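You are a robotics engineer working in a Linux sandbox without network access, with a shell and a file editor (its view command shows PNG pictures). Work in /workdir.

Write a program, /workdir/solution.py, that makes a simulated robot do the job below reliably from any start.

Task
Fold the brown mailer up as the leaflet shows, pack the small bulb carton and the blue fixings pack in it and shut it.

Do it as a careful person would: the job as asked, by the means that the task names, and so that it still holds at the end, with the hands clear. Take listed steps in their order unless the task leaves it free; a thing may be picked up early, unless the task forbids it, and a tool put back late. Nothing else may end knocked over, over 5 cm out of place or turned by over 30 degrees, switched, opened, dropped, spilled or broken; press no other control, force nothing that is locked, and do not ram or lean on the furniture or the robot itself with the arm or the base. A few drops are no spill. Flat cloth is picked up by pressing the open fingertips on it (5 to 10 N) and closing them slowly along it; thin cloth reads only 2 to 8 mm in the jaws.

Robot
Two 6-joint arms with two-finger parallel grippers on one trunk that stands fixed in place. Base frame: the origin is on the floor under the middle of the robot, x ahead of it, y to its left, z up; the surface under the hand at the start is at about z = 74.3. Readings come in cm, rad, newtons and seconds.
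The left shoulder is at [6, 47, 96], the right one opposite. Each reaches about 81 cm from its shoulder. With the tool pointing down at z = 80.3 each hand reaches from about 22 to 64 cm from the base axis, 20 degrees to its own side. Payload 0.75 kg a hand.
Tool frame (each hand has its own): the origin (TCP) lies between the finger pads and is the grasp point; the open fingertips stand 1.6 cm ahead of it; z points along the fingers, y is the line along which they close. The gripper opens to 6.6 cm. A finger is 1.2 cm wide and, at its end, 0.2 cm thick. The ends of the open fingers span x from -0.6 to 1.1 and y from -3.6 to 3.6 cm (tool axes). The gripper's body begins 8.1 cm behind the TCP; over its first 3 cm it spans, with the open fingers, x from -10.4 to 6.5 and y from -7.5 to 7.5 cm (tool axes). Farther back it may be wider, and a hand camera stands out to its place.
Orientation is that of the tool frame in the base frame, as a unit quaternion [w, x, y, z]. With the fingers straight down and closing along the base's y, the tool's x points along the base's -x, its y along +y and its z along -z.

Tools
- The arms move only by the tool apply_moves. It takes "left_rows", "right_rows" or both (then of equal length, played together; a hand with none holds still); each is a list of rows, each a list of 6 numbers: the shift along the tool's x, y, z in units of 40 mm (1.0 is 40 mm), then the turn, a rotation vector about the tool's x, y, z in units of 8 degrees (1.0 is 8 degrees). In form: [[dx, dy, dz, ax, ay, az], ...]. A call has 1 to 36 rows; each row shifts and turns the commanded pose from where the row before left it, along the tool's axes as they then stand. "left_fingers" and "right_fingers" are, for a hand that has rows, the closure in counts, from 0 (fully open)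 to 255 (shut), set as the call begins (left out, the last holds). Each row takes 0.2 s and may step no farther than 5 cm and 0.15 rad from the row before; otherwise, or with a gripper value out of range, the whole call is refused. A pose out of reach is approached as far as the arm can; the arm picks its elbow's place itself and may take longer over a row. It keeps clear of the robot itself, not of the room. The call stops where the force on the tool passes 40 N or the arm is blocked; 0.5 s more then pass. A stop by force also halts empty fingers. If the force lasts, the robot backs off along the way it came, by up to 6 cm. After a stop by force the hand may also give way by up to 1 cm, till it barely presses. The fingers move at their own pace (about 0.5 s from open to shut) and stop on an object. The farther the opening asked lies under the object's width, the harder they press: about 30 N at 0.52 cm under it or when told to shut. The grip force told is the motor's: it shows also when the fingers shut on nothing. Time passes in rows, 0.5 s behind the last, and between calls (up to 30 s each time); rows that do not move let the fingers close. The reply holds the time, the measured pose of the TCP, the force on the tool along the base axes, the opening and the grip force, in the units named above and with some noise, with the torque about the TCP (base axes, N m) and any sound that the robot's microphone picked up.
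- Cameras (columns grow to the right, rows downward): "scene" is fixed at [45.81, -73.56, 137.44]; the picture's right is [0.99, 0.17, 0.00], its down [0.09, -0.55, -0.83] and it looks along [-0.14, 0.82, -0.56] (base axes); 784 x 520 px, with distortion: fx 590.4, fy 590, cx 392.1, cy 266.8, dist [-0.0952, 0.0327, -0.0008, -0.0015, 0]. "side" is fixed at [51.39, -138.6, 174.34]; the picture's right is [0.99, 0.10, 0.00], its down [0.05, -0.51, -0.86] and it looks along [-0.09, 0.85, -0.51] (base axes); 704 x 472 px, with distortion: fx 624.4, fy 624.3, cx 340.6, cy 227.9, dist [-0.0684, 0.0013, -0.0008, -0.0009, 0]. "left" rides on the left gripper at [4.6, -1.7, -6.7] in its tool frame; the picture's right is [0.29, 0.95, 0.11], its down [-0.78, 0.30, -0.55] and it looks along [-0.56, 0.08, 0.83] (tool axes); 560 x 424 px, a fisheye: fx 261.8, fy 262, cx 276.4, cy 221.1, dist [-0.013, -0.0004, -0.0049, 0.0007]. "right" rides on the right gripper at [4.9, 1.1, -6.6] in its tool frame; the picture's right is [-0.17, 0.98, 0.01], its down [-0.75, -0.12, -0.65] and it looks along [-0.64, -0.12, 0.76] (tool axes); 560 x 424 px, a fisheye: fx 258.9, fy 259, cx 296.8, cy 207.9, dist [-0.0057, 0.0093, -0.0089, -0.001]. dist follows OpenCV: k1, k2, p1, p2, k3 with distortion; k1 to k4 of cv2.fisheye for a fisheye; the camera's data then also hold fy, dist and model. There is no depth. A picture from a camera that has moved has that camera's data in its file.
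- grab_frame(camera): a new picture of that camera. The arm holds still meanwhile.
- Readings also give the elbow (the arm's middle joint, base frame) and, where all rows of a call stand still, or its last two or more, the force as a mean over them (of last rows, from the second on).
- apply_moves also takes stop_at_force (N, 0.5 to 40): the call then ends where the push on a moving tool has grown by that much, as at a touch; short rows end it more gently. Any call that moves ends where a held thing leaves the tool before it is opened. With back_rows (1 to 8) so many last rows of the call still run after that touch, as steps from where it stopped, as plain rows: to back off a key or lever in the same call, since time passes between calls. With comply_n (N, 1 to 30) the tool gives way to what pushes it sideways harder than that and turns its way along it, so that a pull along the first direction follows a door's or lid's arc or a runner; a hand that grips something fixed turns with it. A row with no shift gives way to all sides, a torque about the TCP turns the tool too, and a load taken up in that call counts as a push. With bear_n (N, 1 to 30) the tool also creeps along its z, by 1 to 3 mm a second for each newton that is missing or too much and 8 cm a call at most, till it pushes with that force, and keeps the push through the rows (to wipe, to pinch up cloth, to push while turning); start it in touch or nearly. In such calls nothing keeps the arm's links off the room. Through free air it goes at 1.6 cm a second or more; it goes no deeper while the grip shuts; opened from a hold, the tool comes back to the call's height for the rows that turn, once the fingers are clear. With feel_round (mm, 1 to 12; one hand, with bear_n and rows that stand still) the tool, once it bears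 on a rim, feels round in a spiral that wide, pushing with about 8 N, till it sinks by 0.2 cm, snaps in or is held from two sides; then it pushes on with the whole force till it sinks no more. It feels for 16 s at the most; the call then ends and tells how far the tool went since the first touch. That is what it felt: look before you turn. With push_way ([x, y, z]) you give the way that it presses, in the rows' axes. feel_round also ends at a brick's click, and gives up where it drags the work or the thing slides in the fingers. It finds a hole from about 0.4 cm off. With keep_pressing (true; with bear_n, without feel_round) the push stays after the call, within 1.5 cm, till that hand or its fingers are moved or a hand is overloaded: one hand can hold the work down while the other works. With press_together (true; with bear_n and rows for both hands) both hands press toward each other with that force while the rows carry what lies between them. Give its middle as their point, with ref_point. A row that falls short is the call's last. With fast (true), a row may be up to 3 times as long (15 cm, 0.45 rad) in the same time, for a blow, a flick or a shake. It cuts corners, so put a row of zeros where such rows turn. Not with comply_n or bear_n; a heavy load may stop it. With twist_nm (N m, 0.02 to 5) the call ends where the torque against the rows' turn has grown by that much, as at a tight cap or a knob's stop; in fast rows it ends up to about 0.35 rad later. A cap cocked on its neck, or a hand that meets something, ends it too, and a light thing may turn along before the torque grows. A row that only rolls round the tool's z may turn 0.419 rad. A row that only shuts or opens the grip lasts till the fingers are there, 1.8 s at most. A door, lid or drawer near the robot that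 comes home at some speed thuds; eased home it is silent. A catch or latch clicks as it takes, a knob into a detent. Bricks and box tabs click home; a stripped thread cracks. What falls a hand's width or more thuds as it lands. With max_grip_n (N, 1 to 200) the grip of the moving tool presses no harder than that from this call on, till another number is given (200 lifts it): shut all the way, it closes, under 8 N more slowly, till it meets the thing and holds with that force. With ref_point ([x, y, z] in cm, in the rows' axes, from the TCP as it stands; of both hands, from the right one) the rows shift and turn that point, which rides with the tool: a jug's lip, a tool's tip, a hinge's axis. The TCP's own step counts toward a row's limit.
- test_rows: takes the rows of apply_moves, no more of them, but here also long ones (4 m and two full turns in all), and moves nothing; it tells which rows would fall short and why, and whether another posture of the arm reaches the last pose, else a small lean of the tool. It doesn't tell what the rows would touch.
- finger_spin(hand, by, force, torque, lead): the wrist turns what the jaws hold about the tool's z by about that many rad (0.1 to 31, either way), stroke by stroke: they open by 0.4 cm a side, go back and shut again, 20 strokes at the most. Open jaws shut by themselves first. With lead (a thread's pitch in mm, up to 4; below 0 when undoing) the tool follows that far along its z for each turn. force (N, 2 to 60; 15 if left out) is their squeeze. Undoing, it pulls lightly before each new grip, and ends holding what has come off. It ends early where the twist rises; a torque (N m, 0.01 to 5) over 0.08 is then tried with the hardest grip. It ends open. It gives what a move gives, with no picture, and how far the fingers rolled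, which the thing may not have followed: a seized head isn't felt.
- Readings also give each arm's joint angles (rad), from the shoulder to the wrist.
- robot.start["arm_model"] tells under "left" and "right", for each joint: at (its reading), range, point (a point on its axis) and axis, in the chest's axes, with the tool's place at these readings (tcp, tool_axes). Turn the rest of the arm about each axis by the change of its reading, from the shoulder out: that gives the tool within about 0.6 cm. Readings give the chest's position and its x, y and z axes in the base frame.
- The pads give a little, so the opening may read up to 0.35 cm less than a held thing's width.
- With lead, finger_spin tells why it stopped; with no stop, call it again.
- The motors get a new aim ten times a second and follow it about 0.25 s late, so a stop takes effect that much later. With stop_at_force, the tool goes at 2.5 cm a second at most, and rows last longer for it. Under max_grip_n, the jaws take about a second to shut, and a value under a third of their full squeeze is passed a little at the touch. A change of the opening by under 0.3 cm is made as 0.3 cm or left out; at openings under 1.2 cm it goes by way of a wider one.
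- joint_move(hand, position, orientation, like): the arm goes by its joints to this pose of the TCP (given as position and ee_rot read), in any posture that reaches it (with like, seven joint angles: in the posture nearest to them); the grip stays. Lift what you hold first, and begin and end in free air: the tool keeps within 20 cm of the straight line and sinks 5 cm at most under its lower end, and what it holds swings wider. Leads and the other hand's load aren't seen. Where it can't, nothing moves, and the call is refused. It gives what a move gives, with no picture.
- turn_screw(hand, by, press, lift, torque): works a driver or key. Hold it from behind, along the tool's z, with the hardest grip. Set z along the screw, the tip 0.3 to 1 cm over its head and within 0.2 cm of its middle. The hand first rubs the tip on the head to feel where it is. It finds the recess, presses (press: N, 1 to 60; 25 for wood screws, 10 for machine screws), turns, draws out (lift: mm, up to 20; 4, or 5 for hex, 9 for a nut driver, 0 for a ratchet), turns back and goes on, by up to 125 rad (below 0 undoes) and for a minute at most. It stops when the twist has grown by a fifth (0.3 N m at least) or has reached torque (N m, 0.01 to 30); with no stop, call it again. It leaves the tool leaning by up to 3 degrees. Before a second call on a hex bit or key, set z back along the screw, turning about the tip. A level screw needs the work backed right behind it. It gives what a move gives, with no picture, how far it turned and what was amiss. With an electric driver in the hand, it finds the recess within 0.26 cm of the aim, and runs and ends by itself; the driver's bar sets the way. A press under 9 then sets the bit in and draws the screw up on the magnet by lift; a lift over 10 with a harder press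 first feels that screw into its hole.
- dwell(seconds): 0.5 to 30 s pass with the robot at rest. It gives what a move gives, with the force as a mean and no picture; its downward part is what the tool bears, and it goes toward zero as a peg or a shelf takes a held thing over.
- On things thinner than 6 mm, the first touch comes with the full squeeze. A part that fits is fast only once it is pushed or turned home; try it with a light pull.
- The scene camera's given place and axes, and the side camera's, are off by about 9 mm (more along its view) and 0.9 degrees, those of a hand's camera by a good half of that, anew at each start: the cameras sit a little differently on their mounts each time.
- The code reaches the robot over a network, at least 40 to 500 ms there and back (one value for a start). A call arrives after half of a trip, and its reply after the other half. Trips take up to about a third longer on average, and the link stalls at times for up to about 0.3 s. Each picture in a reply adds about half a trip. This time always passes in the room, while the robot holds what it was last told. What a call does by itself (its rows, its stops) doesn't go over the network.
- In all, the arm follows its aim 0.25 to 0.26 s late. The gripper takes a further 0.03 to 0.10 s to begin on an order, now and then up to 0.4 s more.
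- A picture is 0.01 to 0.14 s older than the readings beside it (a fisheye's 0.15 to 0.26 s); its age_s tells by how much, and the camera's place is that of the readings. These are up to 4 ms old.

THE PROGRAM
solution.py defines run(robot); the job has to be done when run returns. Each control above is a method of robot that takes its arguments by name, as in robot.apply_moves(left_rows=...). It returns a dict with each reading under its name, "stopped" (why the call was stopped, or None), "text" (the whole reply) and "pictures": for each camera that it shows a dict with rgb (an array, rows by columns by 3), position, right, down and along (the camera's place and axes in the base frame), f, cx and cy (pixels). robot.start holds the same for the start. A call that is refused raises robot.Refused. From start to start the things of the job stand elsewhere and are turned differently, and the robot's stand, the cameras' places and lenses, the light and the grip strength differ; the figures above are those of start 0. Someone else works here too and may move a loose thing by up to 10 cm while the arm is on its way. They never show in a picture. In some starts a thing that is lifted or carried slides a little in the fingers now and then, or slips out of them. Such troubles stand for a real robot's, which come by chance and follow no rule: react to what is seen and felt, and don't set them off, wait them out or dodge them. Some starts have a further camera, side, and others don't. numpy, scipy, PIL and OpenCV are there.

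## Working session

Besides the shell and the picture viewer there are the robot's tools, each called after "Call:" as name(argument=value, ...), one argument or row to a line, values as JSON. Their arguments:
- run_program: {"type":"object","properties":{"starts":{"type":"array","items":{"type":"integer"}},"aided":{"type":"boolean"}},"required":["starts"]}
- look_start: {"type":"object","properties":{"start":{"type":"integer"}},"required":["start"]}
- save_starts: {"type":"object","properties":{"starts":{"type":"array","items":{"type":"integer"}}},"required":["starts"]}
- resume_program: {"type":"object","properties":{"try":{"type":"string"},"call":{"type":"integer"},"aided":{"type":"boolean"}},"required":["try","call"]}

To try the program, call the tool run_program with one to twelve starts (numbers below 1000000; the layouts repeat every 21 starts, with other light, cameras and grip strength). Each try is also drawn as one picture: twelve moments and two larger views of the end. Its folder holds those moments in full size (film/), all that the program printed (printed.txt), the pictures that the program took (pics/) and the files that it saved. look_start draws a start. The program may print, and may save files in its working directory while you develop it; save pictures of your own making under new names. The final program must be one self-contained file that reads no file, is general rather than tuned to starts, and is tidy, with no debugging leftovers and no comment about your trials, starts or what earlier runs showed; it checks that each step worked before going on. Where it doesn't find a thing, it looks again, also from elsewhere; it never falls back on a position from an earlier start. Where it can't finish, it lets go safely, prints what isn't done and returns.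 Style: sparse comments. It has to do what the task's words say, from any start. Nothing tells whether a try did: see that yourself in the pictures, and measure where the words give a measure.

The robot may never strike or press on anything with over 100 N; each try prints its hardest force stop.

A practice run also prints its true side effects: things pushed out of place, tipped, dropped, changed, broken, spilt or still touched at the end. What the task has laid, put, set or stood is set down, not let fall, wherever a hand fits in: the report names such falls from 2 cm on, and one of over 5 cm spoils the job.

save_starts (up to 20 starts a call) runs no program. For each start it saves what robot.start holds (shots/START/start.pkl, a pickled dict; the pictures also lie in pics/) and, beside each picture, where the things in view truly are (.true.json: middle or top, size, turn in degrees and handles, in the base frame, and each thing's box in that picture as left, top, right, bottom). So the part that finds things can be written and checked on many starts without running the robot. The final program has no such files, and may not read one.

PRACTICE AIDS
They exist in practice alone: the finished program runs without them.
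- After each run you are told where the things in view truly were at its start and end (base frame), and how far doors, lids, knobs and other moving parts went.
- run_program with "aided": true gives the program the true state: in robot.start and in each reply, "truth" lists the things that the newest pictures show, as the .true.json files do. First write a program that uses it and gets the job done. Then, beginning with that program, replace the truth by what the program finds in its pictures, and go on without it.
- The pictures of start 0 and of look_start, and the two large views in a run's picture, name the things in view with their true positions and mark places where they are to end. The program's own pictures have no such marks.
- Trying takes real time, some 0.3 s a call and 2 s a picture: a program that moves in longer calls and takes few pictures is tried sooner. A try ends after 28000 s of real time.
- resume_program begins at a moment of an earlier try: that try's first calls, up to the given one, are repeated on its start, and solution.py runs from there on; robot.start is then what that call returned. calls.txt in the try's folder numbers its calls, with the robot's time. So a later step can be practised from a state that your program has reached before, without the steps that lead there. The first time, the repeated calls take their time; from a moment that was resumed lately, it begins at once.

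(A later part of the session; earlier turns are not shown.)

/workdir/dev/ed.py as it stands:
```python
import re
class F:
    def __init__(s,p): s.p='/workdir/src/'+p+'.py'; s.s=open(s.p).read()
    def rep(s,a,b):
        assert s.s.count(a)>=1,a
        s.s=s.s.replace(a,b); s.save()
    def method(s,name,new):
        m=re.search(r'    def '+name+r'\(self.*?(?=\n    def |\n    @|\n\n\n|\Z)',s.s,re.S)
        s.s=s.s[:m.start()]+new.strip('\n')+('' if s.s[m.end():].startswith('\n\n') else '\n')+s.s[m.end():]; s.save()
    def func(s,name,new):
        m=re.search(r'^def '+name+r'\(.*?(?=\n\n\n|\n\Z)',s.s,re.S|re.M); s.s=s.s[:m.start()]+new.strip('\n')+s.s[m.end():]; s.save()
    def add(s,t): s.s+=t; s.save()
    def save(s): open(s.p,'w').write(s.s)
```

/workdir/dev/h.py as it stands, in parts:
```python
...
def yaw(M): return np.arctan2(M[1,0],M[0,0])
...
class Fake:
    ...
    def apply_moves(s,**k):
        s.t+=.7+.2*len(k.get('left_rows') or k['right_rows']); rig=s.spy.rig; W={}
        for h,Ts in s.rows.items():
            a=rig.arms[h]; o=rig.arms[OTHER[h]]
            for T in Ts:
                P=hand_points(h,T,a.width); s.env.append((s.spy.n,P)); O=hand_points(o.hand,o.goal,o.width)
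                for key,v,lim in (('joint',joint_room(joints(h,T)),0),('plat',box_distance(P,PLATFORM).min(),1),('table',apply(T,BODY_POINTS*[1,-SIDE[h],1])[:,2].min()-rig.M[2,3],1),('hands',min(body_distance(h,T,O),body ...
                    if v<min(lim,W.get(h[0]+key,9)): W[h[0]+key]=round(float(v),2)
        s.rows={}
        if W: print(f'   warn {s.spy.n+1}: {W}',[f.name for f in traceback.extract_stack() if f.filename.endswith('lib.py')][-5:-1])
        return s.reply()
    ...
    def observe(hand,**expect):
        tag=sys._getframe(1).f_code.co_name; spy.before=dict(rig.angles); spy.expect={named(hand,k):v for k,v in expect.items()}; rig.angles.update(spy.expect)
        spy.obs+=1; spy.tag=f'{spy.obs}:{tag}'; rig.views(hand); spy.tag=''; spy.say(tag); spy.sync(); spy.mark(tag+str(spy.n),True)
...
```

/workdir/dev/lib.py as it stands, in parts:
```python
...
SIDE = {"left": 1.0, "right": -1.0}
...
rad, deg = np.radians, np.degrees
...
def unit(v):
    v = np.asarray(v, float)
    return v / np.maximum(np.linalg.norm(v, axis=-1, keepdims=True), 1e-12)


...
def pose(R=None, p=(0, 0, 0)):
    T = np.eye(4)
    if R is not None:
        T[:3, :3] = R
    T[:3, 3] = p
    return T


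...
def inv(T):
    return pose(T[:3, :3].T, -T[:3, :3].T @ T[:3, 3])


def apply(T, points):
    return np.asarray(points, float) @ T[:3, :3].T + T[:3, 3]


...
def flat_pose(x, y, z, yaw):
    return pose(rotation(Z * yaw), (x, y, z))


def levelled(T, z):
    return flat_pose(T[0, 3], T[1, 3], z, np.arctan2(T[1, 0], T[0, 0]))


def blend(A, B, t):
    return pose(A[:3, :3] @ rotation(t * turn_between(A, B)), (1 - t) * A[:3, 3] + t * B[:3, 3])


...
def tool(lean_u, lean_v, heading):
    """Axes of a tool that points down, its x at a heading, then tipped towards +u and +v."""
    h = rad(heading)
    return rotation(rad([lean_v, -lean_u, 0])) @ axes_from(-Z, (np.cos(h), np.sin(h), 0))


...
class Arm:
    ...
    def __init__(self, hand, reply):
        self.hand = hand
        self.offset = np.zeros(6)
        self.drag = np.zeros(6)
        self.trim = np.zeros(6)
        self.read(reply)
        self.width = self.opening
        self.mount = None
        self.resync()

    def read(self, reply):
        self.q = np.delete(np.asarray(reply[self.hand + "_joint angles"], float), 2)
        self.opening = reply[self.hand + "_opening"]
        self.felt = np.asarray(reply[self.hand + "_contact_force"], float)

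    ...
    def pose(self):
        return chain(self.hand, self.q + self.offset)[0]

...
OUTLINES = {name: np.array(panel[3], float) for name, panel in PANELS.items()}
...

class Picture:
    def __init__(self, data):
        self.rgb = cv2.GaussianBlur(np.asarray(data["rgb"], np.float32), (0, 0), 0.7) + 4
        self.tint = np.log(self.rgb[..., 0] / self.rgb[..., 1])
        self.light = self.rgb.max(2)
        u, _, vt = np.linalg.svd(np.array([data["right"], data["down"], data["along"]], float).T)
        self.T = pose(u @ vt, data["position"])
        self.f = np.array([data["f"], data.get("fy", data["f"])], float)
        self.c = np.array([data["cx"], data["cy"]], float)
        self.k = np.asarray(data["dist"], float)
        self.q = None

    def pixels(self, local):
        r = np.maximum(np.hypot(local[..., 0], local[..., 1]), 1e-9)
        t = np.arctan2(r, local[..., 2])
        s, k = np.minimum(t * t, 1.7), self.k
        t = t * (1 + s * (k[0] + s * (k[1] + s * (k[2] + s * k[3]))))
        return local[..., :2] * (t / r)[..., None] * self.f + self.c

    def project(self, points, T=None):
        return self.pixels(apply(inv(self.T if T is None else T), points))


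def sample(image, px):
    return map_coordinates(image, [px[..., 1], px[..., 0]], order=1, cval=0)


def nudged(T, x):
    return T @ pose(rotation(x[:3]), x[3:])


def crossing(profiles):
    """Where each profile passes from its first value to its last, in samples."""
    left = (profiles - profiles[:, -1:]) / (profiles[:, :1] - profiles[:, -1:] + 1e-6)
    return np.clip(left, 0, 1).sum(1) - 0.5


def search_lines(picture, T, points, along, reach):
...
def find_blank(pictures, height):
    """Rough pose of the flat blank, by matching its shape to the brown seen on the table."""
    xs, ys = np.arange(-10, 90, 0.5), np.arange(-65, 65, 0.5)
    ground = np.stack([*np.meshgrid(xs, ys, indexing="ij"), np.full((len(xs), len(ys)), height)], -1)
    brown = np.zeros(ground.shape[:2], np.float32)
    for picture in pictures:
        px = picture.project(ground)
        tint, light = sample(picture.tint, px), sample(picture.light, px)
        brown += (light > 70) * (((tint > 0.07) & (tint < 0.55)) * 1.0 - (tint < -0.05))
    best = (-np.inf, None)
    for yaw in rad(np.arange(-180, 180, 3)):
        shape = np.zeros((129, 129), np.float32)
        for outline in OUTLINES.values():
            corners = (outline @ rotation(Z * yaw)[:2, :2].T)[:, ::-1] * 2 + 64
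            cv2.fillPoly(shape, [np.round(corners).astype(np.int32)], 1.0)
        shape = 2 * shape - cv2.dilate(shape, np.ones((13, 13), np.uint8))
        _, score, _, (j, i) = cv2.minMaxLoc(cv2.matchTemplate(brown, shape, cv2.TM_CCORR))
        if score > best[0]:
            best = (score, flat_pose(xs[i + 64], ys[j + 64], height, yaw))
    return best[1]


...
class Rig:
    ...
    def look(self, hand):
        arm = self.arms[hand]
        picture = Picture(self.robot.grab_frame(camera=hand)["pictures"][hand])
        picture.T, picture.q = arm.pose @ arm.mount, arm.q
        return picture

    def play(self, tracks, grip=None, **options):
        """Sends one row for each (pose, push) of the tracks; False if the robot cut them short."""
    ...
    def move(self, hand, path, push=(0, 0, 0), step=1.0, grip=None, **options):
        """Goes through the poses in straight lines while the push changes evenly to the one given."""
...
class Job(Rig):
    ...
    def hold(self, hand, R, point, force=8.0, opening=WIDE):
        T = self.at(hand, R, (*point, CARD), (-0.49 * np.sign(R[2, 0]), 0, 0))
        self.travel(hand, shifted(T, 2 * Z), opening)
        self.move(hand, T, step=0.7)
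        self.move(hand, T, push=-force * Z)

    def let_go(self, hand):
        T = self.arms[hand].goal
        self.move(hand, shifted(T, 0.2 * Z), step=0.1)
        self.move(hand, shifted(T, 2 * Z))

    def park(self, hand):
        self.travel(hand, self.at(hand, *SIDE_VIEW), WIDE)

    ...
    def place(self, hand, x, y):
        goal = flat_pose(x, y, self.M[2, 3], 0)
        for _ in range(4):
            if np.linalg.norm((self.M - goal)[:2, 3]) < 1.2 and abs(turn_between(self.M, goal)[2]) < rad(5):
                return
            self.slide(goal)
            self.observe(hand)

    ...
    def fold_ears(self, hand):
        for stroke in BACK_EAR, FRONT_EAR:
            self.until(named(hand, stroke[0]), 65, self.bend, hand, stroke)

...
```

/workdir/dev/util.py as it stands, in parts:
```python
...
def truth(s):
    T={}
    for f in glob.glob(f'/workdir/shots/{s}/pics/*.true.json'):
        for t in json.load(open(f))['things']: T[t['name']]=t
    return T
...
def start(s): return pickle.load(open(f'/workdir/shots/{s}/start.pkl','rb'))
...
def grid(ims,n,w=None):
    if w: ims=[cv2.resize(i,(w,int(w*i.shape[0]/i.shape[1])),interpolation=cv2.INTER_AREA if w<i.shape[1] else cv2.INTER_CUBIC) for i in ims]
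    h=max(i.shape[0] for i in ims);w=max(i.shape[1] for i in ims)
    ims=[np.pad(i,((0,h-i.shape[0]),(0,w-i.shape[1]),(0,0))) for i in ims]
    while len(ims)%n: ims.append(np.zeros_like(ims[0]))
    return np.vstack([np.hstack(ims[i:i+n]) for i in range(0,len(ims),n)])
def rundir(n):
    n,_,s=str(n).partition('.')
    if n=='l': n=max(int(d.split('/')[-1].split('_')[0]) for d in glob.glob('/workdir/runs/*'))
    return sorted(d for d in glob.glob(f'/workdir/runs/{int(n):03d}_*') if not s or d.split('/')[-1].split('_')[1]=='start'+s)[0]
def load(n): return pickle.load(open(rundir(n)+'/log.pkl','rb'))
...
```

```bash
cd /workdir && cat > dev/env.py <<'E'
import pickle,numpy as np
env,n0,n1,n2,z=pickle.load(open('/workdir/tmp/env.pkl','rb'))
for name,(a,b) in dict(survey=(0,24),fold=(n0,n1),shut=(n2,9999)).items():
    P=np.vstack([p for n,p in env if a<=n<b]); print(name); ys=np.arange(45,-46,-3); print('   '+''.join(f'{y:3d}' if i%2==0 else '   ' for i,y in enumerate(ys)))
    for x in range(66,17,-3):
        r=[P[(abs(P[:,0]-x)<=1.5)&(abs(P[:,1]-y)<=1.5),2]-z for y in ys]
        if any(len(v) and v.min()<(20 if x>50 else 6) for v in r): print(f'{x:3d}'+''.join(f'{v.min():3.0f}' if len(v) and v.min()<(20 if x>50 else 6) else '  .' for v in r))
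E
python3 dev/env.py
```

```text
survey
    45    39    33    27    21    15     9     3    -3    -9   -15   -21   -27   -33   -39   -45
 54  .  .  . 17 16 16 17 18  . 19  .  .  .  .  .  .  .  .  .  .  . 19  . 18 17 16 16 17  .  .  .
 51  .  . 17 14 13 13 14 16 14 13 14 14 14 20  .  .  . 20 14 14 14 13 14 16 14 13 13 14 17  .  .
fold
    45    39    33    27    21    15     9     3    -3    -9   -15   -21   -27   -33   -39   -45
 60  .  .  .  .  . 18 16  7  6  6  9  .  .  .  .  .  .  .  .  .  .  .  . 17 14 17  .  .  .  .  .
 57  .  .  . 11 10 11  4  3  3  2  3  5  .  .  .  .  .  .  .  .  8  8  4  5  8 10 14  .  .  .  .
 54  .  . 15  9  8  6  3  3  2  2  4  6  .  .  .  .  .  . 20 11  4  6  4  3  5  7 10  .  .  .  .
 51  .  . 13 11  8  4  3  2  3  2  1  1 10 10 14  .  .  .  .  1  1  2  3  2  5  6  8  .  .  .  .
 48  .  .  .  .  4  2  1  1  1  2  0  1  3  2  .  .  .  2  4  1  1  3  3  2  5  5  .  .  .  .  .
 45  .  .  .  6  3  3  1  1  1  1  1  1  1  2  4  .  .  2  1  1  1  2  1  1  2  3  3  .  .  .  .
 42  .  .  .  6  2  1  1 -0 -0 -0 -0  0  0  0  1  .  2  1  1  1  2  2 -0  1  2  3  3  .  .  .  .
 39  .  .  .  .  2  2  2  1  1 -0 -0  0  0  0  1  5  1  0  1  1  1  2  2  2  5  .  .  .  .  .  .
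 36  .  .  .  .  5  3  3  1  2  2  1  1  2  0  1  4  2  0  2  1  1  2  3  4  5  .  .  .  .  .  .
 33  .  .  .  .  .  6  3 -0  0  0  1  3  2  0  0  3  2  2  1  0  0 -0  2  4  .  .  .  .  .  .  .
 30  .  .  .  .  .  .  5  2  2  4  5  4  5  0  0  2  1 -0  5  5  5  3  2  3  .  .  .  .  .  .  .
 27  .  .  .  .  .  .  .  5  3  4  6  .  2  0  2  2  2  6  1  0  3  3  2  5  .  .  .  .  .  .  .
 24  .  .  .  .  .  .  .  .  .  .  .  .  2  2  4  3  5  .  .  .  5  .  .  .  .  .  .  .  .  .  .
 21  .  .  .  .  .  .  .  .  .  .  .  .  .  4  4  .  .  .  .  .  .  .  .  .  .  .  .  .  .  .  .
shut
    45    39    33    27    21    15     9     3    -3    -9   -15   -21   -27   -33   -39   -45
 60  .  .  .  . 17 16 16  . 17 14  .  .  .  .  .  .  .  .  .  .  . 14  .  . 16 16 17  .  .  .  .
 57  .  .  . 18 17 17 15 14 13 13 12 14 10  9  .  .  .  .  .  . 12 13 14 14 15 17 17 18  .  .  .
 54  .  .  . 19 16 15  9  9  8 11  7  6  9  8 10  .  .  .  . 17 11 12  8  9 15 15 16  .  .  .  .
 51  .  .  . 19  8  6  6  6  7  7  6  4  4  7  7  . 19 18 12 11 11  7  8  8 11 11 17  .  .  .  .
 48  .  .  .  .  .  6  6  4  5  .  5  4  4  .  6  .  .  .  .  .  .  .  .  .  .  .  .  .  .  .  .
 45  .  .  .  .  .  5  3  2  3  4  5  4  .  6  5  .  .  .  .  .  .  .  .  .  .  .  .  .  .  .  .
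 42  .  .  .  .  .  .  .  2  2  3  5  .  .  6  5  .  .  .  .  .  .  .  .  .  .  .  .  .  .  .  .
 39  .  .  .  .  .  .  .  .  6  .  .  .  .  .  .  .  .  .  .  .  .  .  .  .  .  .  .  .  .  .  .
 33  .  .  .  .  .  .  .  .  .  .  .  .  .  4  2  2  2  .  .  .  .  .  .  .  .  .  .  .  .  .  .
 30  .  .  .  .  .  .  .  .  .  .  .  6  6  4  1  2  1  .  .  .  .  .  .  .  .  .  .  .  .  .  .
 27  .  .  .  .  .  .  .  .  .  .  .  6  6  4  3  3  3  .  .  .  .  .  .  .  .  .  .  .  .  .  .
```

```bash
cd /workdir && python3 - <<'E'
import sys; sys.path.insert(0,'dev')
from ed import F
f=F('50_job')
f.rep('''        arm = self.arms[hand]
        self.park(OTHER[hand])
        self.hold(hand, tool(0, 12, -90), (-3.8, -4))
        grasp, held = inv(self.M) @ arm.goal, inv(arm.pose) @ self.M
        push = 3 * unit((goal @ grasp - arm.goal)[:3, 3]) - 8 * Z
        self.move(hand, [blend(self.M, goal, t) @ grasp for t in (0.2, 0.4, 0.6, 0.8, 1, 1)], push=push)
        self.M = levelled(arm.pose @ held, self.M[2, 3])
        self.let_go(hand)
''','''        self.park(OTHER[hand])
        self.hold(hand, tool(0, 12, -90), (-3.8, -4))
        self.drag(hand, *goal[:2, 3], 8)
        self.let_go(hand)
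''')
f.method('drag','''
    def drag(self, hand, x, y, press):
        """Slides the mailer, which that hand holds, to a place."""
        arm, goal = self.arms[hand], flat_pose(x, y, self.M[2, 3], 0)
        grasp, held, push = inv(self.M) @ arm.goal, inv(arm.pose) @ self.M, arm.push
        self.move(hand, arm.goal, push=-press * Z)
        self.move(hand, [blend(self.M, goal, t) @ grasp for t in (0.2, 0.4, 0.6, 0.8, 1, 1)],
                  push=press * (0.35 * unit((goal @ grasp - arm.goal)[:3, 3]) - Z))
        self.move(hand, arm.goal, push=push)
        self.M = levelled(arm.pose @ held, self.M[2, 3])
''')
f.rep('''        self.fold_ears("right")
''','''        self.drag("left", 36, 1, 8)
        self.observe("right")
        self.fold_ears("right")
''')
f.rep('''        self.drag("left", 35.5, 0)
''','''        self.drag("left", 36, 0.5, 1)
''')
E
dev/dry 6; python3 dev/env.py | sed -n '5,22p'
```

```text
   warn 107: {'ltable': 0.88} ['raise_back', 'until', 'lift_back', 'move']
   warn 108: {'ltable': 0.8} ['raise_back', 'until', 'lift_back', 'move']
   warn 109: {'ltable': 0.8} ['raise_back', 'until', 'lift_back', 'move']
   warn 112: {'ltable': 0.8} ['lift_back', 'views', 'travel', 'move']
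calls 512 time 940
fold
    45    39    33    27    21    15     9     3    -3    -9   -15   -21   -27   -33   -39   -45
 60  .  .  .  .  .  .  .  7  6  6  9  .  .  .  .  .  .  .  .  .  .  .  .  .  .  .  .  .  .  .  .
 57  .  .  . 11 10 12  4  3  3  2  3  5  .  .  .  .  .  .  .  .  .  .  .  .  .  .  .  .  .  .  .
 54  .  . 15  9  8  6  4  3  2  2  4  6  .  .  .  .  .  .  .  .  .  . 19 17 20  .  .  .  .  .  .
 51  .  . 13 11  9  4  4  2  4  2  6 10 10 10 14  .  .  .  .  .  8 10  5  7 10 12  .  .  .  .  .
 48  .  .  .  .  4  2  1  1  1  2  0  4  .  .  .  .  .  .  .  .  5  .  3  3  5  .  .  .  .  .  .
 45  .  .  .  .  6  3  1  1  1  1  0  4  6  3  4  .  .  .  .  1  1  2  3  2  5  .  .  .  .  .  .
 42  .  .  .  .  2  1  1  1  1 -0 -0  0  0  0  1  .  2  2  5  1  1  2  3  2  5  5  .  .  .  .  .
 39  .  .  .  6  2  2  1  1  1 -0 -0  0  0  0  1  5  1  0  1  1  1  2  2  1  2  3  4  .  .  .  .
 36  .  .  .  6  3  3  1 -0 -0  1  0  1  1  0  1  4  1  0  1  2  1  1 -0  1  2  3  4  .  .  .  .
 33  .  .  .  .  .  3  3 -0  0  0  1  1  1  0  0  3  2  1  1  0  0 -0  2  2  3  .  .  .  .  .  .
 30  .  .  .  .  .  6  3  3  3  2  1  4  3  0  0  2  1 -0  3  1  1  2  2  3  5  .  .  .  .  .  .
 27  .  .  .  .  .  .  4  3  2  2  1  .  2  0  2  2  2  5  1  0  1  2  2  4  5  .  .  .  .  .  .
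 24  .  .  .  .  .  .  3  2  2  4  4  .  2  2  4  3  5  .  .  .  4  3  2  3  5  .  .  .  .  .  .
 21  .  .  .  .  .  .  5  3  3  5  .  .  .  4  4  .  .  .  .  .  .  3  3  5  .  .  .  .  .  .  .
shut
    45    39    33    27    21    15     9     3    -3    -9   -15   -21   -27   -33   -39   -45
```

```bash
cd /workdir && python3 - <<'E'
p='/workdir/dev/h.py'; s=open(p).read()
s=s.replace("s.env.append((s.spy.n,P))","s.env.append((s.spy.n,P,rig.M.copy(),h,[f.name for f in traceback.extract_stack() if f.filename.endswith('lib.py') and f.name not in('until','move','play','fold_box','shut_box')]))")
open(p,'w').write(s)
E
dev/dry 6 >/dev/null; cat > dev/env.py <<'E'
import pickle,numpy as np
env,n0,n1,n2,z=pickle.load(open('/workdir/tmp/env.pkl','rb'))
G={}
for n,P,M,h,st in env:
    if n>=n0: G.setdefault((h[0],'/'.join(x for x in st if x not in('sweep','approach','insist'))),[]).append(P-M[:3,3])
for k,v in G.items():
    P=np.vstack(v); L=P[P[:,2]<4]
    if len(L) and (abs(L[:,1]).max()>24 or (P[:,0]-.7*P[:,2]).max()>15):
        F=L[abs(L[:,1])>min(26,abs(L[:,1]).max()-1)]; i=np.argmax(P[:,0]-.7*P[:,2])
        print(k,'|v|max %.1f'%abs(L[:,1]).max(),'u %.0f..%.0f'%(F[:,0].min(),F[:,0].max()),'back',P[i].round(0),'%.1f'%(P[i,0]-.7*P[i,2]))
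E
python3 dev/env.py
```

```text
('r', 'raise_back/lift_back/hold') |v|max 24.4 u -6..-1 back [  5. -20.   6.] 0.8
('l', 'raise_back/lift_back/bend') |v|max 24.7 u 6..11 back [19. 22.  7.] 13.8
('l', 'raise_back/lift_back') |v|max 28.5 u 6..17 back [26. 17.  6.] 21.8
('r', 'raise_back/lift_back/let_go') |v|max 24.4 u -6..-1 back [  5. -20.   6.] 0.8
('l', 'raise_back/lift_back/views/travel') |v|max 30.3 u 4..17 back [15. 24.  1.] 14.3
('r', 'raise_back/hold') |v|max 24.4 u -6..-1 back [  5. -20.   6.] 0.8
('l', 'raise_back/bend/travel') |v|max 25.6 u 12..14 back [26. 20.  7.] 20.9
('l', 'raise_back/bend') |v|max 22.6 u 14..15 back [26. 19.  7.] 20.8
('r', 'raise_back/let_go') |v|max 24.4 u -6..-1 back [  5. -20.   6.] 0.8
('l', 'raise_front/hold') |v|max 24.4 u -1..4 back [10. 20.  6.] 5.4
('l', 'drag') |v|max 24.9 u -8..4 back [10. 20.  6.] 5.4
('r', 'fold_ears/bend') |v|max 28.5 u -2..3 back [ 14. -22.   5.] 10.9
('r', 'fold_ears/bend/views/travel') |v|max 25.2 u -12..-3 back [  8. -20.   6.] 3.7
('l', 'let_go') |v|max 24.4 u -1..4 back [10. 20.  6.] 5.4
('l', 'views/travel') |v|max 26.2 u -2..-1 back [10. 21.  9.] 3.5
('l', 'fold_ears/bend') |v|max 28.0 u -2..2 back [13. 22.  5.] 10.0
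('l', 'fold_ears/bend/views/travel') |v|max 25.5 u -12..-10 back [ 8. 20.  6.] 3.7
('l', 'raise_side/travel') |v|max 25.2 u -1..2 back [11. 29.  9.] 4.7
('l', 'raise_side') |v|max 32.3 u -2..4 back [11. 29.  7.] 6.1
('r', 'raise_side/travel') |v|max 25.2 u -1..2 back [ 11. -29.   9.] 4.7
('r', 'raise_side') |v|max 32.3 u -2..4 back [ 11. -29.   7.] 6.1
('r', 'pack/pick') |v|max 31.1 u -10..-1 back [  3. -26.   9.] -3.0
('r', 'pack') |v|max 30.1 u -6..-5 back [  3. -26.  10.] -3.9
('l', 'pack/pick') |v|max 39.2 u -7..3 back [ 2. 38.  0.] 1.6
('l', 'pack') |v|max 39.0 u -3..-1 back [ 5. 32.  9.] -1.0
('l', 'fold_wing/views/travel') |v|max 27.7 u 9..10 back [16. 27.  6.] 12.1
```

```bash
cd /workdir && cat > dev/t_col.py <<'E'
from h import *
for s in range(0,20):
    st=U.start(s); M=U.flat_pose(U.truth(s)); o=f'{s:2d}'
    for c in SIDE:
        p=Picture(st['pictures'][c]); ch=np.log(p.rgb/p.rgb[...,1:2])[...,[0,2]]
        g=np.stack([*np.meshgrid(np.arange(28,50,.5),np.arange(-30,35,.5)),np.full((130,44),74.3)],-1).reshape(-1,3)
        px=p.project(g); l=sample(p.light,px); v=np.c_[sample(ch[...,0],px),sample(ch[...,1],px),l][l>70]
        cut=np.percentile(v[:,0],[15,85]).mean()
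        for _ in range(5): a,b=np.median(v[v[:,0]<cut],0),np.median(v[v[:,0]>cut],0); cut=(a+b)[0]/2
        o+=f'  table {a[0]:5.2f} {a[1]:5.2f} {a[2]:3.0f} card-table {b[0]-a[0]:5.2f} {b[1]-a[1]:5.2f} {b[2]:3.0f}'
    print(o)
E
python3 dev/t_col.py
```

```text
 0  table -0.28 -0.15 123 card-table  0.46 -0.14 152  table -0.21 -0.21 131 card-table  0.47 -0.21 176
 1  table -0.20 -0.22 115 card-table  0.49 -0.08 161  table -0.30 -0.14 129 card-table  0.42 -0.13 167
 2  table -0.16 -0.22 124 card-table  0.49 -0.12 188  table -0.23 -0.23 116 card-table  0.44 -0.05 160
 3  table -0.21 -0.23 129 card-table  0.48 -0.00 159  table -0.18 -0.25 148 card-table  0.41 -0.01 180
 4  table -0.18 -0.23 129 card-table  0.39 -0.14 142  table -0.27 -0.28 152 card-table  0.41 -0.17 167
 5  table -0.03 -0.14 108 card-table  0.43 -0.09 161  table -0.16 -0.16 117 card-table  0.43 -0.09 156
 6  table -0.32 -0.32 137 card-table  0.59 -0.10 169  table -0.27 -0.18 126 card-table  0.57 -0.12 161
 7  table -0.19 -0.23 131 card-table  0.42 -0.12 147  table -0.20 -0.31 145 card-table  0.46 -0.07 179
 8  table -0.32 -0.23 147 card-table  0.50 -0.11 141  table -0.38 -0.29 118 card-table  0.57 -0.07 117
 9  table -0.17 -0.16 129 card-table  0.46 -0.20 177  table -0.21 -0.15 130 card-table  0.49 -0.23 180
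10  table -0.18 -0.18 108 card-table  0.39 -0.13 132  table -0.20 -0.25 116 card-table  0.44 -0.15 147
11  table -0.29 -0.24 173 card-table  0.41 -0.18 152  table -0.20 -0.16 169 card-table  0.41 -0.23 169
12  table -0.28 -0.21 120 card-table  0.44 -0.11 135  table -0.24 -0.17 126 card-table  0.43 -0.11 154
13  table -0.23 -0.25 142 card-table  0.52 -0.23 167  table -0.36 -0.24 167 card-table  0.53 -0.22 170
14  table -0.17 -0.11 118 card-table  0.41 -0.30 147  table -0.16 -0.18 122 card-table  0.42 -0.24 175
15  table -0.12 -0.11 167 card-table  0.34 -0.22 184  table -0.17 -0.18 141 card-table  0.41 -0.25 157
16  table -0.16 -0.15 109 card-table  0.38 -0.28 136  table -0.18 -0.20 130 card-table  0.45 -0.26 172
17  table -0.15 -0.23 114 card-table  0.38 -0.09 152  table -0.28 -0.28 113 card-table  0.38 -0.11 154
18  table -0.33 -0.25 170 card-table  0.51 -0.17 183  table -0.31 -0.21 168 card-table  0.48 -0.12 175
19  table -0.17 -0.19 101 card-table  0.48 -0.09 152  table -0.16 -0.18 129 card-table  0.39 -0.13 179
```

```bash
cd /workdir && python3 - <<'E'
import sys; sys.path.insert(0,'dev')
from ed import F
f=F('30_vision')
i=f.s.index('class Picture'); k=f.s.index('    def pixels')
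f.s=f.s[:i]+'''GROUND = np.stack(np.meshgrid(np.arange(-10, 90, 0.5), np.arange(-70, 70, 0.5), [0], indexing="ij"), -1)[:, :, 0]


class Picture:
    """A hand camera's picture. Once balanced, its tint is -0.25 on the table and 0.25 on the card."""

    def __init__(self, data):
        self.rgb = cv2.GaussianBlur(np.asarray(data["rgb"], np.float32), (0, 0), 0.7) + 4
        self.chroma = np.log(self.rgb[..., ::2] / self.rgb[..., 1:2])
        self.light = self.rgb.max(2)
        u, _, vt = np.linalg.svd(np.array([data["right"], data["down"], data["along"]], float).T)
        self.T = pose(u @ vt, data["position"])
        self.f = np.array([data["f"], data.get("fy", data["f"])], float)
        self.c = np.array([data["cx"], data["cy"]], float)
        self.k = np.asarray(data["dist"], float)
        self.q = self.tint = self.blue = self.blind = self.dark = None

    def balance(self, palette):
        table, card, light, self.blind = palette
        share = (self.chroma[..., 0] - table[0]) / (card - table)[0]
        self.tint = share / 2 - 0.25
        self.blue = self.chroma[..., 1] - table[1] - np.clip(share, 0, 1.5) * (card - table)[1]
        self.dark = self.light < 0.36 * light

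'''+f.s[k:]
f.method('pixels','''
    def stretch(self, angle):
        s, k = np.minimum(angle * angle, 1.7), self.k
        return 1 + s * (k[0] + s * (k[1] + s * (k[2] + s * k[3])))
''')
f.method('project','''
    def project(self, points, T=None):
        local = apply(inv(self.T if T is None else T), points)
        r = np.maximum(np.hypot(local[..., 0], local[..., 1]), 1e-9)
        angle = np.arctan2(r, local[..., 2])
        return local[..., :2] * (angle * self.stretch(angle) / r)[..., None] * self.f + self.c

    def rays(self, px):
        flat = (px - self.c) / self.f
        angle = seen = np.linalg.norm(flat, axis=-1, keepdims=True)
        for _ in range(4):
            angle = seen / self.stretch(angle)
        return np.concatenate([unit(flat) * np.sin(angle), np.cos(angle)], -1) @ self.T[:3, :3].T

    def meet(self, rays, height):
        """Where rays from the camera come down to a height."""
        return self.T[:2, 3] + rays[:, :2] * (height - self.T[2, 3]) / np.minimum(rays[:, 2:], -0.01)
''')
f.rep('''def nudged(T, x):''','''def learn_palette(pictures, height):
    """One camera's colours of the table and the card, their brightness, and the pixels that never see."""
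    near = GROUND[(abs(GROUND[..., 0] - 39) < 11) & (abs(GROUND[..., 1]) < 32)] + height * Z
    values = np.vstack([np.transpose([sample(image, p.project(near)) for image in (*cv2.split(p.chroma), p.light)])
                        for p in pictures])
    values = values[values[:, 2] > 70]
    cut = np.percentile(values[:, 0], [15, 85]).mean()
    for _ in range(5):
        table, card = np.median(values[values[:, 0] < cut], 0), np.median(values[values[:, 0] >= cut], 0)
        cut = (table + card)[0] / 2
    blind = np.percentile([p.light for p in pictures], 70, axis=0) < 0.5 * table[2]
    return table[:2], card[:2], table[2], grown(grown(blind, -3), 7)


def grown(mask, by):
    disc = cv2.getStructuringElement(cv2.MORPH_ELLIPSE, (2 * abs(by) + 1,) * 2)
    return (cv2.dilate if by > 0 else cv2.erode)(mask.astype(np.uint8), disc) > 0


def nudged(T, x):''')
f.rep('''    xs, ys = np.arange(-10, 90, 0.5), np.arange(-65, 65, 0.5)
    ground = np.stack([*np.meshgrid(xs, ys, indexing="ij"), np.full((len(xs), len(ys)), height)], -1)
    brown = np.zeros(ground.shape[:2], np.float32)
    for picture in pictures:
        px = picture.project(ground)''','''    brown = np.zeros(GROUND.shape[:2], np.float32)
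    for picture in pictures:
        px = picture.project(GROUND + height * Z)''')
f.rep('flat_pose(xs[i + 64], ys[j + 64], height, yaw)','flat_pose(*GROUND[i + 64, j + 64, :2], height, yaw)')
open('src/33_items.py','w').write('''# The things to pack

CARTON, PACK = "small bulb carton", "blue fixings pack"
SIZES = {CARTON: np.array([7.2, 3.2, 3.2]), PACK: np.array([6.6, 4.2, 1.8])}
CORNERS = np.array([(x, y, z) for x in (-0.5, 0.5) for y in (-0.5, 0.5) for z in (-0.5, 0.5)])
COMPASS = np.array([np.cos(rad(np.arange(0, 360, 10))), np.sin(rad(np.arange(0, 360, 10)))])


def fit_block(picture, rays, size, floor):
    """Misfit, pose and size of a block on the floor whose outline these rays graze."""
    outline = picture.meet(rays, floor + size[2])
    reach = (outline @ COMPASS).max(0)

    def block(x):
        sides = size * (1 + 0.05 * np.r_[x[3:], x[3:].mean()])
        return flat_pose(x[0], x[1], floor + sides[2] / 2, x[2]), sides

    def misfit(x):
        T, sides = block(x)
        corners = picture.meet(apply(T, CORNERS * sides) - picture.T[:3, 3], floor + size[2])
        return np.r_[(corners @ COMPASS).max(0) - reach, 0.25 * x[3:]]

    fits = [least_squares(misfit, [*outline.mean(0), yaw, 0, 0], max_nfev=15) for yaw in rad([0, 60, 120])]
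    fit = min(fits, key=lambda fit: fit.cost)
    return np.sqrt(np.mean(fit.fun ** 2)), *block(fit.x)


def sightings(picture, name, floor):
    """(misfit, pose, size) for each patch of the picture that looks like the named thing."""
    odd = (abs(picture.blue) > 0.11) | (abs(picture.tint) > 0.55) | picture.dark
    odd = grown(grown(grown(odd & ~picture.blind, 2), -5), 3)
    count, labels = cv2.connectedComponents(odd.astype(np.uint8))
    for patch in (labels == k for k in range(1, count)):
        orange = np.mean((picture.tint[patch] > 0.5) & (picture.blue[patch] < -0.1))
        blue = np.mean(picture.blue[patch] > 0.3)
        if not (0.04 < orange < 0.5 if name == CARTON else orange < 0.02 and blue > 0.3):
            continue
        rays = picture.rays(cv2.convexHull(cv2.findNonZero(patch.astype(np.uint8)))[:, 0])
        if rays[:, 2].max() < -0.35:
            fits = [fit_block(picture, rays, SIZES[name][order], floor) for order in ([0, 1, 2], [0, 2, 1], [1, 2, 0])]
            yield min(((misfit + 0.06 * k, T, size) for k, (misfit, T, size) in enumerate(fits)), key=lambda fit: fit[0])


def table_room(pictures, M, items):
    """How far each ground point is from the table's edge and from things that are not part of the job."""
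    free = np.zeros(GROUND.shape[:2], np.uint8)
    for picture in pictures:
        green = (abs(picture.tint + 0.27) < 0.15) & (abs(picture.blue) < 0.11) & ~picture.dark & ~picture.blind
        free |= sample(grown(green, -1).astype(np.float32), picture.project(GROUND + M[2, 3] * Z)) > 0.5
    for outline in OUTLINES.values():
        corners = (outline @ M[:2, :2].T + M[:2, 3] - GROUND[0, 0, :2]) * 2
        cv2.fillPoly(free, [np.round(corners[:, ::-1]).astype(np.int32)], 1)
    for T, size in items.values():
        free |= np.all(abs(apply(inv(T), GROUND)[..., :2]) < size[:2] / 2 + 1, -1)
    return cv2.distanceTransform(grown(grown(free, 4), -4).astype(np.uint8), cv2.DIST_L2, 5) / 2


def room_at(room, points):
    return sample(room, (points[..., :2] - GROUND[0, 0, :2])[..., ::-1] * 2)
''')
g=F('40_rig')
g.rep('''        picture.T, picture.q = arm.pose @ arm.mount, arm.q
''','''        picture.T, picture.q = arm.pose @ arm.mount, arm.q
        if arm.palette:
            picture.balance(arm.palette)
''')
F('10_arm').rep('self.mount = None','self.mount = self.palette = None')
E
dev/build; cat > dev/t_it.py <<'E'
from h import *
L=[e for e in U.load(19) if e['kind']=='pic']; m=pickle.load(open(U.rundir(19)+'/marks.pkl','rb'))['cal']['rig']
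ims=[]; P=[]
for c in SIDE:
    pics=[Picture(e['pic']) for e in L if e['cam']==c][:8]
    pal=learn_palette(pics,74.3); print(pal[:3])
    for p in pics:
        p.balance(pal); P.append(p)
        for n in SIZES:
            for mis,T,size in sightings(p,n,m['M'][2,3]): print(c,n,round(mis,2),T[:3,3],round(deg(yaw(T))%180),size)
        odd = (abs(p.blue) > 0.11) | (abs(p.tint) > 0.55) | p.dark
        im=p.rgb.clip(0,255).astype(np.uint8); im[odd&~grown(odd,-1)]=(255,0,255); im[p.blind&~grown(p.blind,-1)]=(0,255,255); ims.append(im)
for n in SIZES: print(U.truth(6)[n])
U.save('a',U.grid([ims[i] for i in (0,5,7,8,13,15)],3))
E
python3 dev/t_it.py
```

```text
(array([-0.31, -0.31], dtype=float32), array([ 0.27, -0.42], dtype=float32), np.float32(140.27132))
left blue fixings pack 0.59 [20.41 40.65 76.13] 81 [8.78 1.56 4.62]
left blue fixings pack 0.09 [33.68 40.93 74.7 ] 88 [6.44 4.13 1.76]
left blue fixings pack 0.4 [32.26 39.54 74.7 ] 1 [5.91 4.47 1.76]
left blue fixings pack 0.61 [12.06 34.39 74.34] 12 [4.98 1.64 1.03]
left blue fixings pack 0.79 [11.12 22.07 74.16] 122 [1.12 2.47 0.68]
left blue fixings pack 0.59 [11.78 16.86 74.33] 7 [3.58 2.41 1.01]
(array([-0.26, -0.17], dtype=float32), array([ 0.3 , -0.31], dtype=float32), np.float32(131.23369))
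right blue fixings pack 0.49 [  3.01 -16.98  74.58] 4 [5.81 3.36 1.51]
{'name': 'small bulb carton', 'centre': [30.2, -29.1, 75.6], 'size': [7.6, 3.4, 3.4], 'yaw': -107.0, 'tilt': 0, 'foot_top_z': [73.9, 77.3], 'box': [-4, 24, 41, 84]}
{'name': 'blue fixings pack', 'centre': [34.4, 39.0, 74.8], 'size': [6.5, 4.1, 1.7], 'yaw': -94.0, 'tilt': 0, 'foot_top_z': [73.9, 75.6], 'box': [401, 125, 463, 180]}
```

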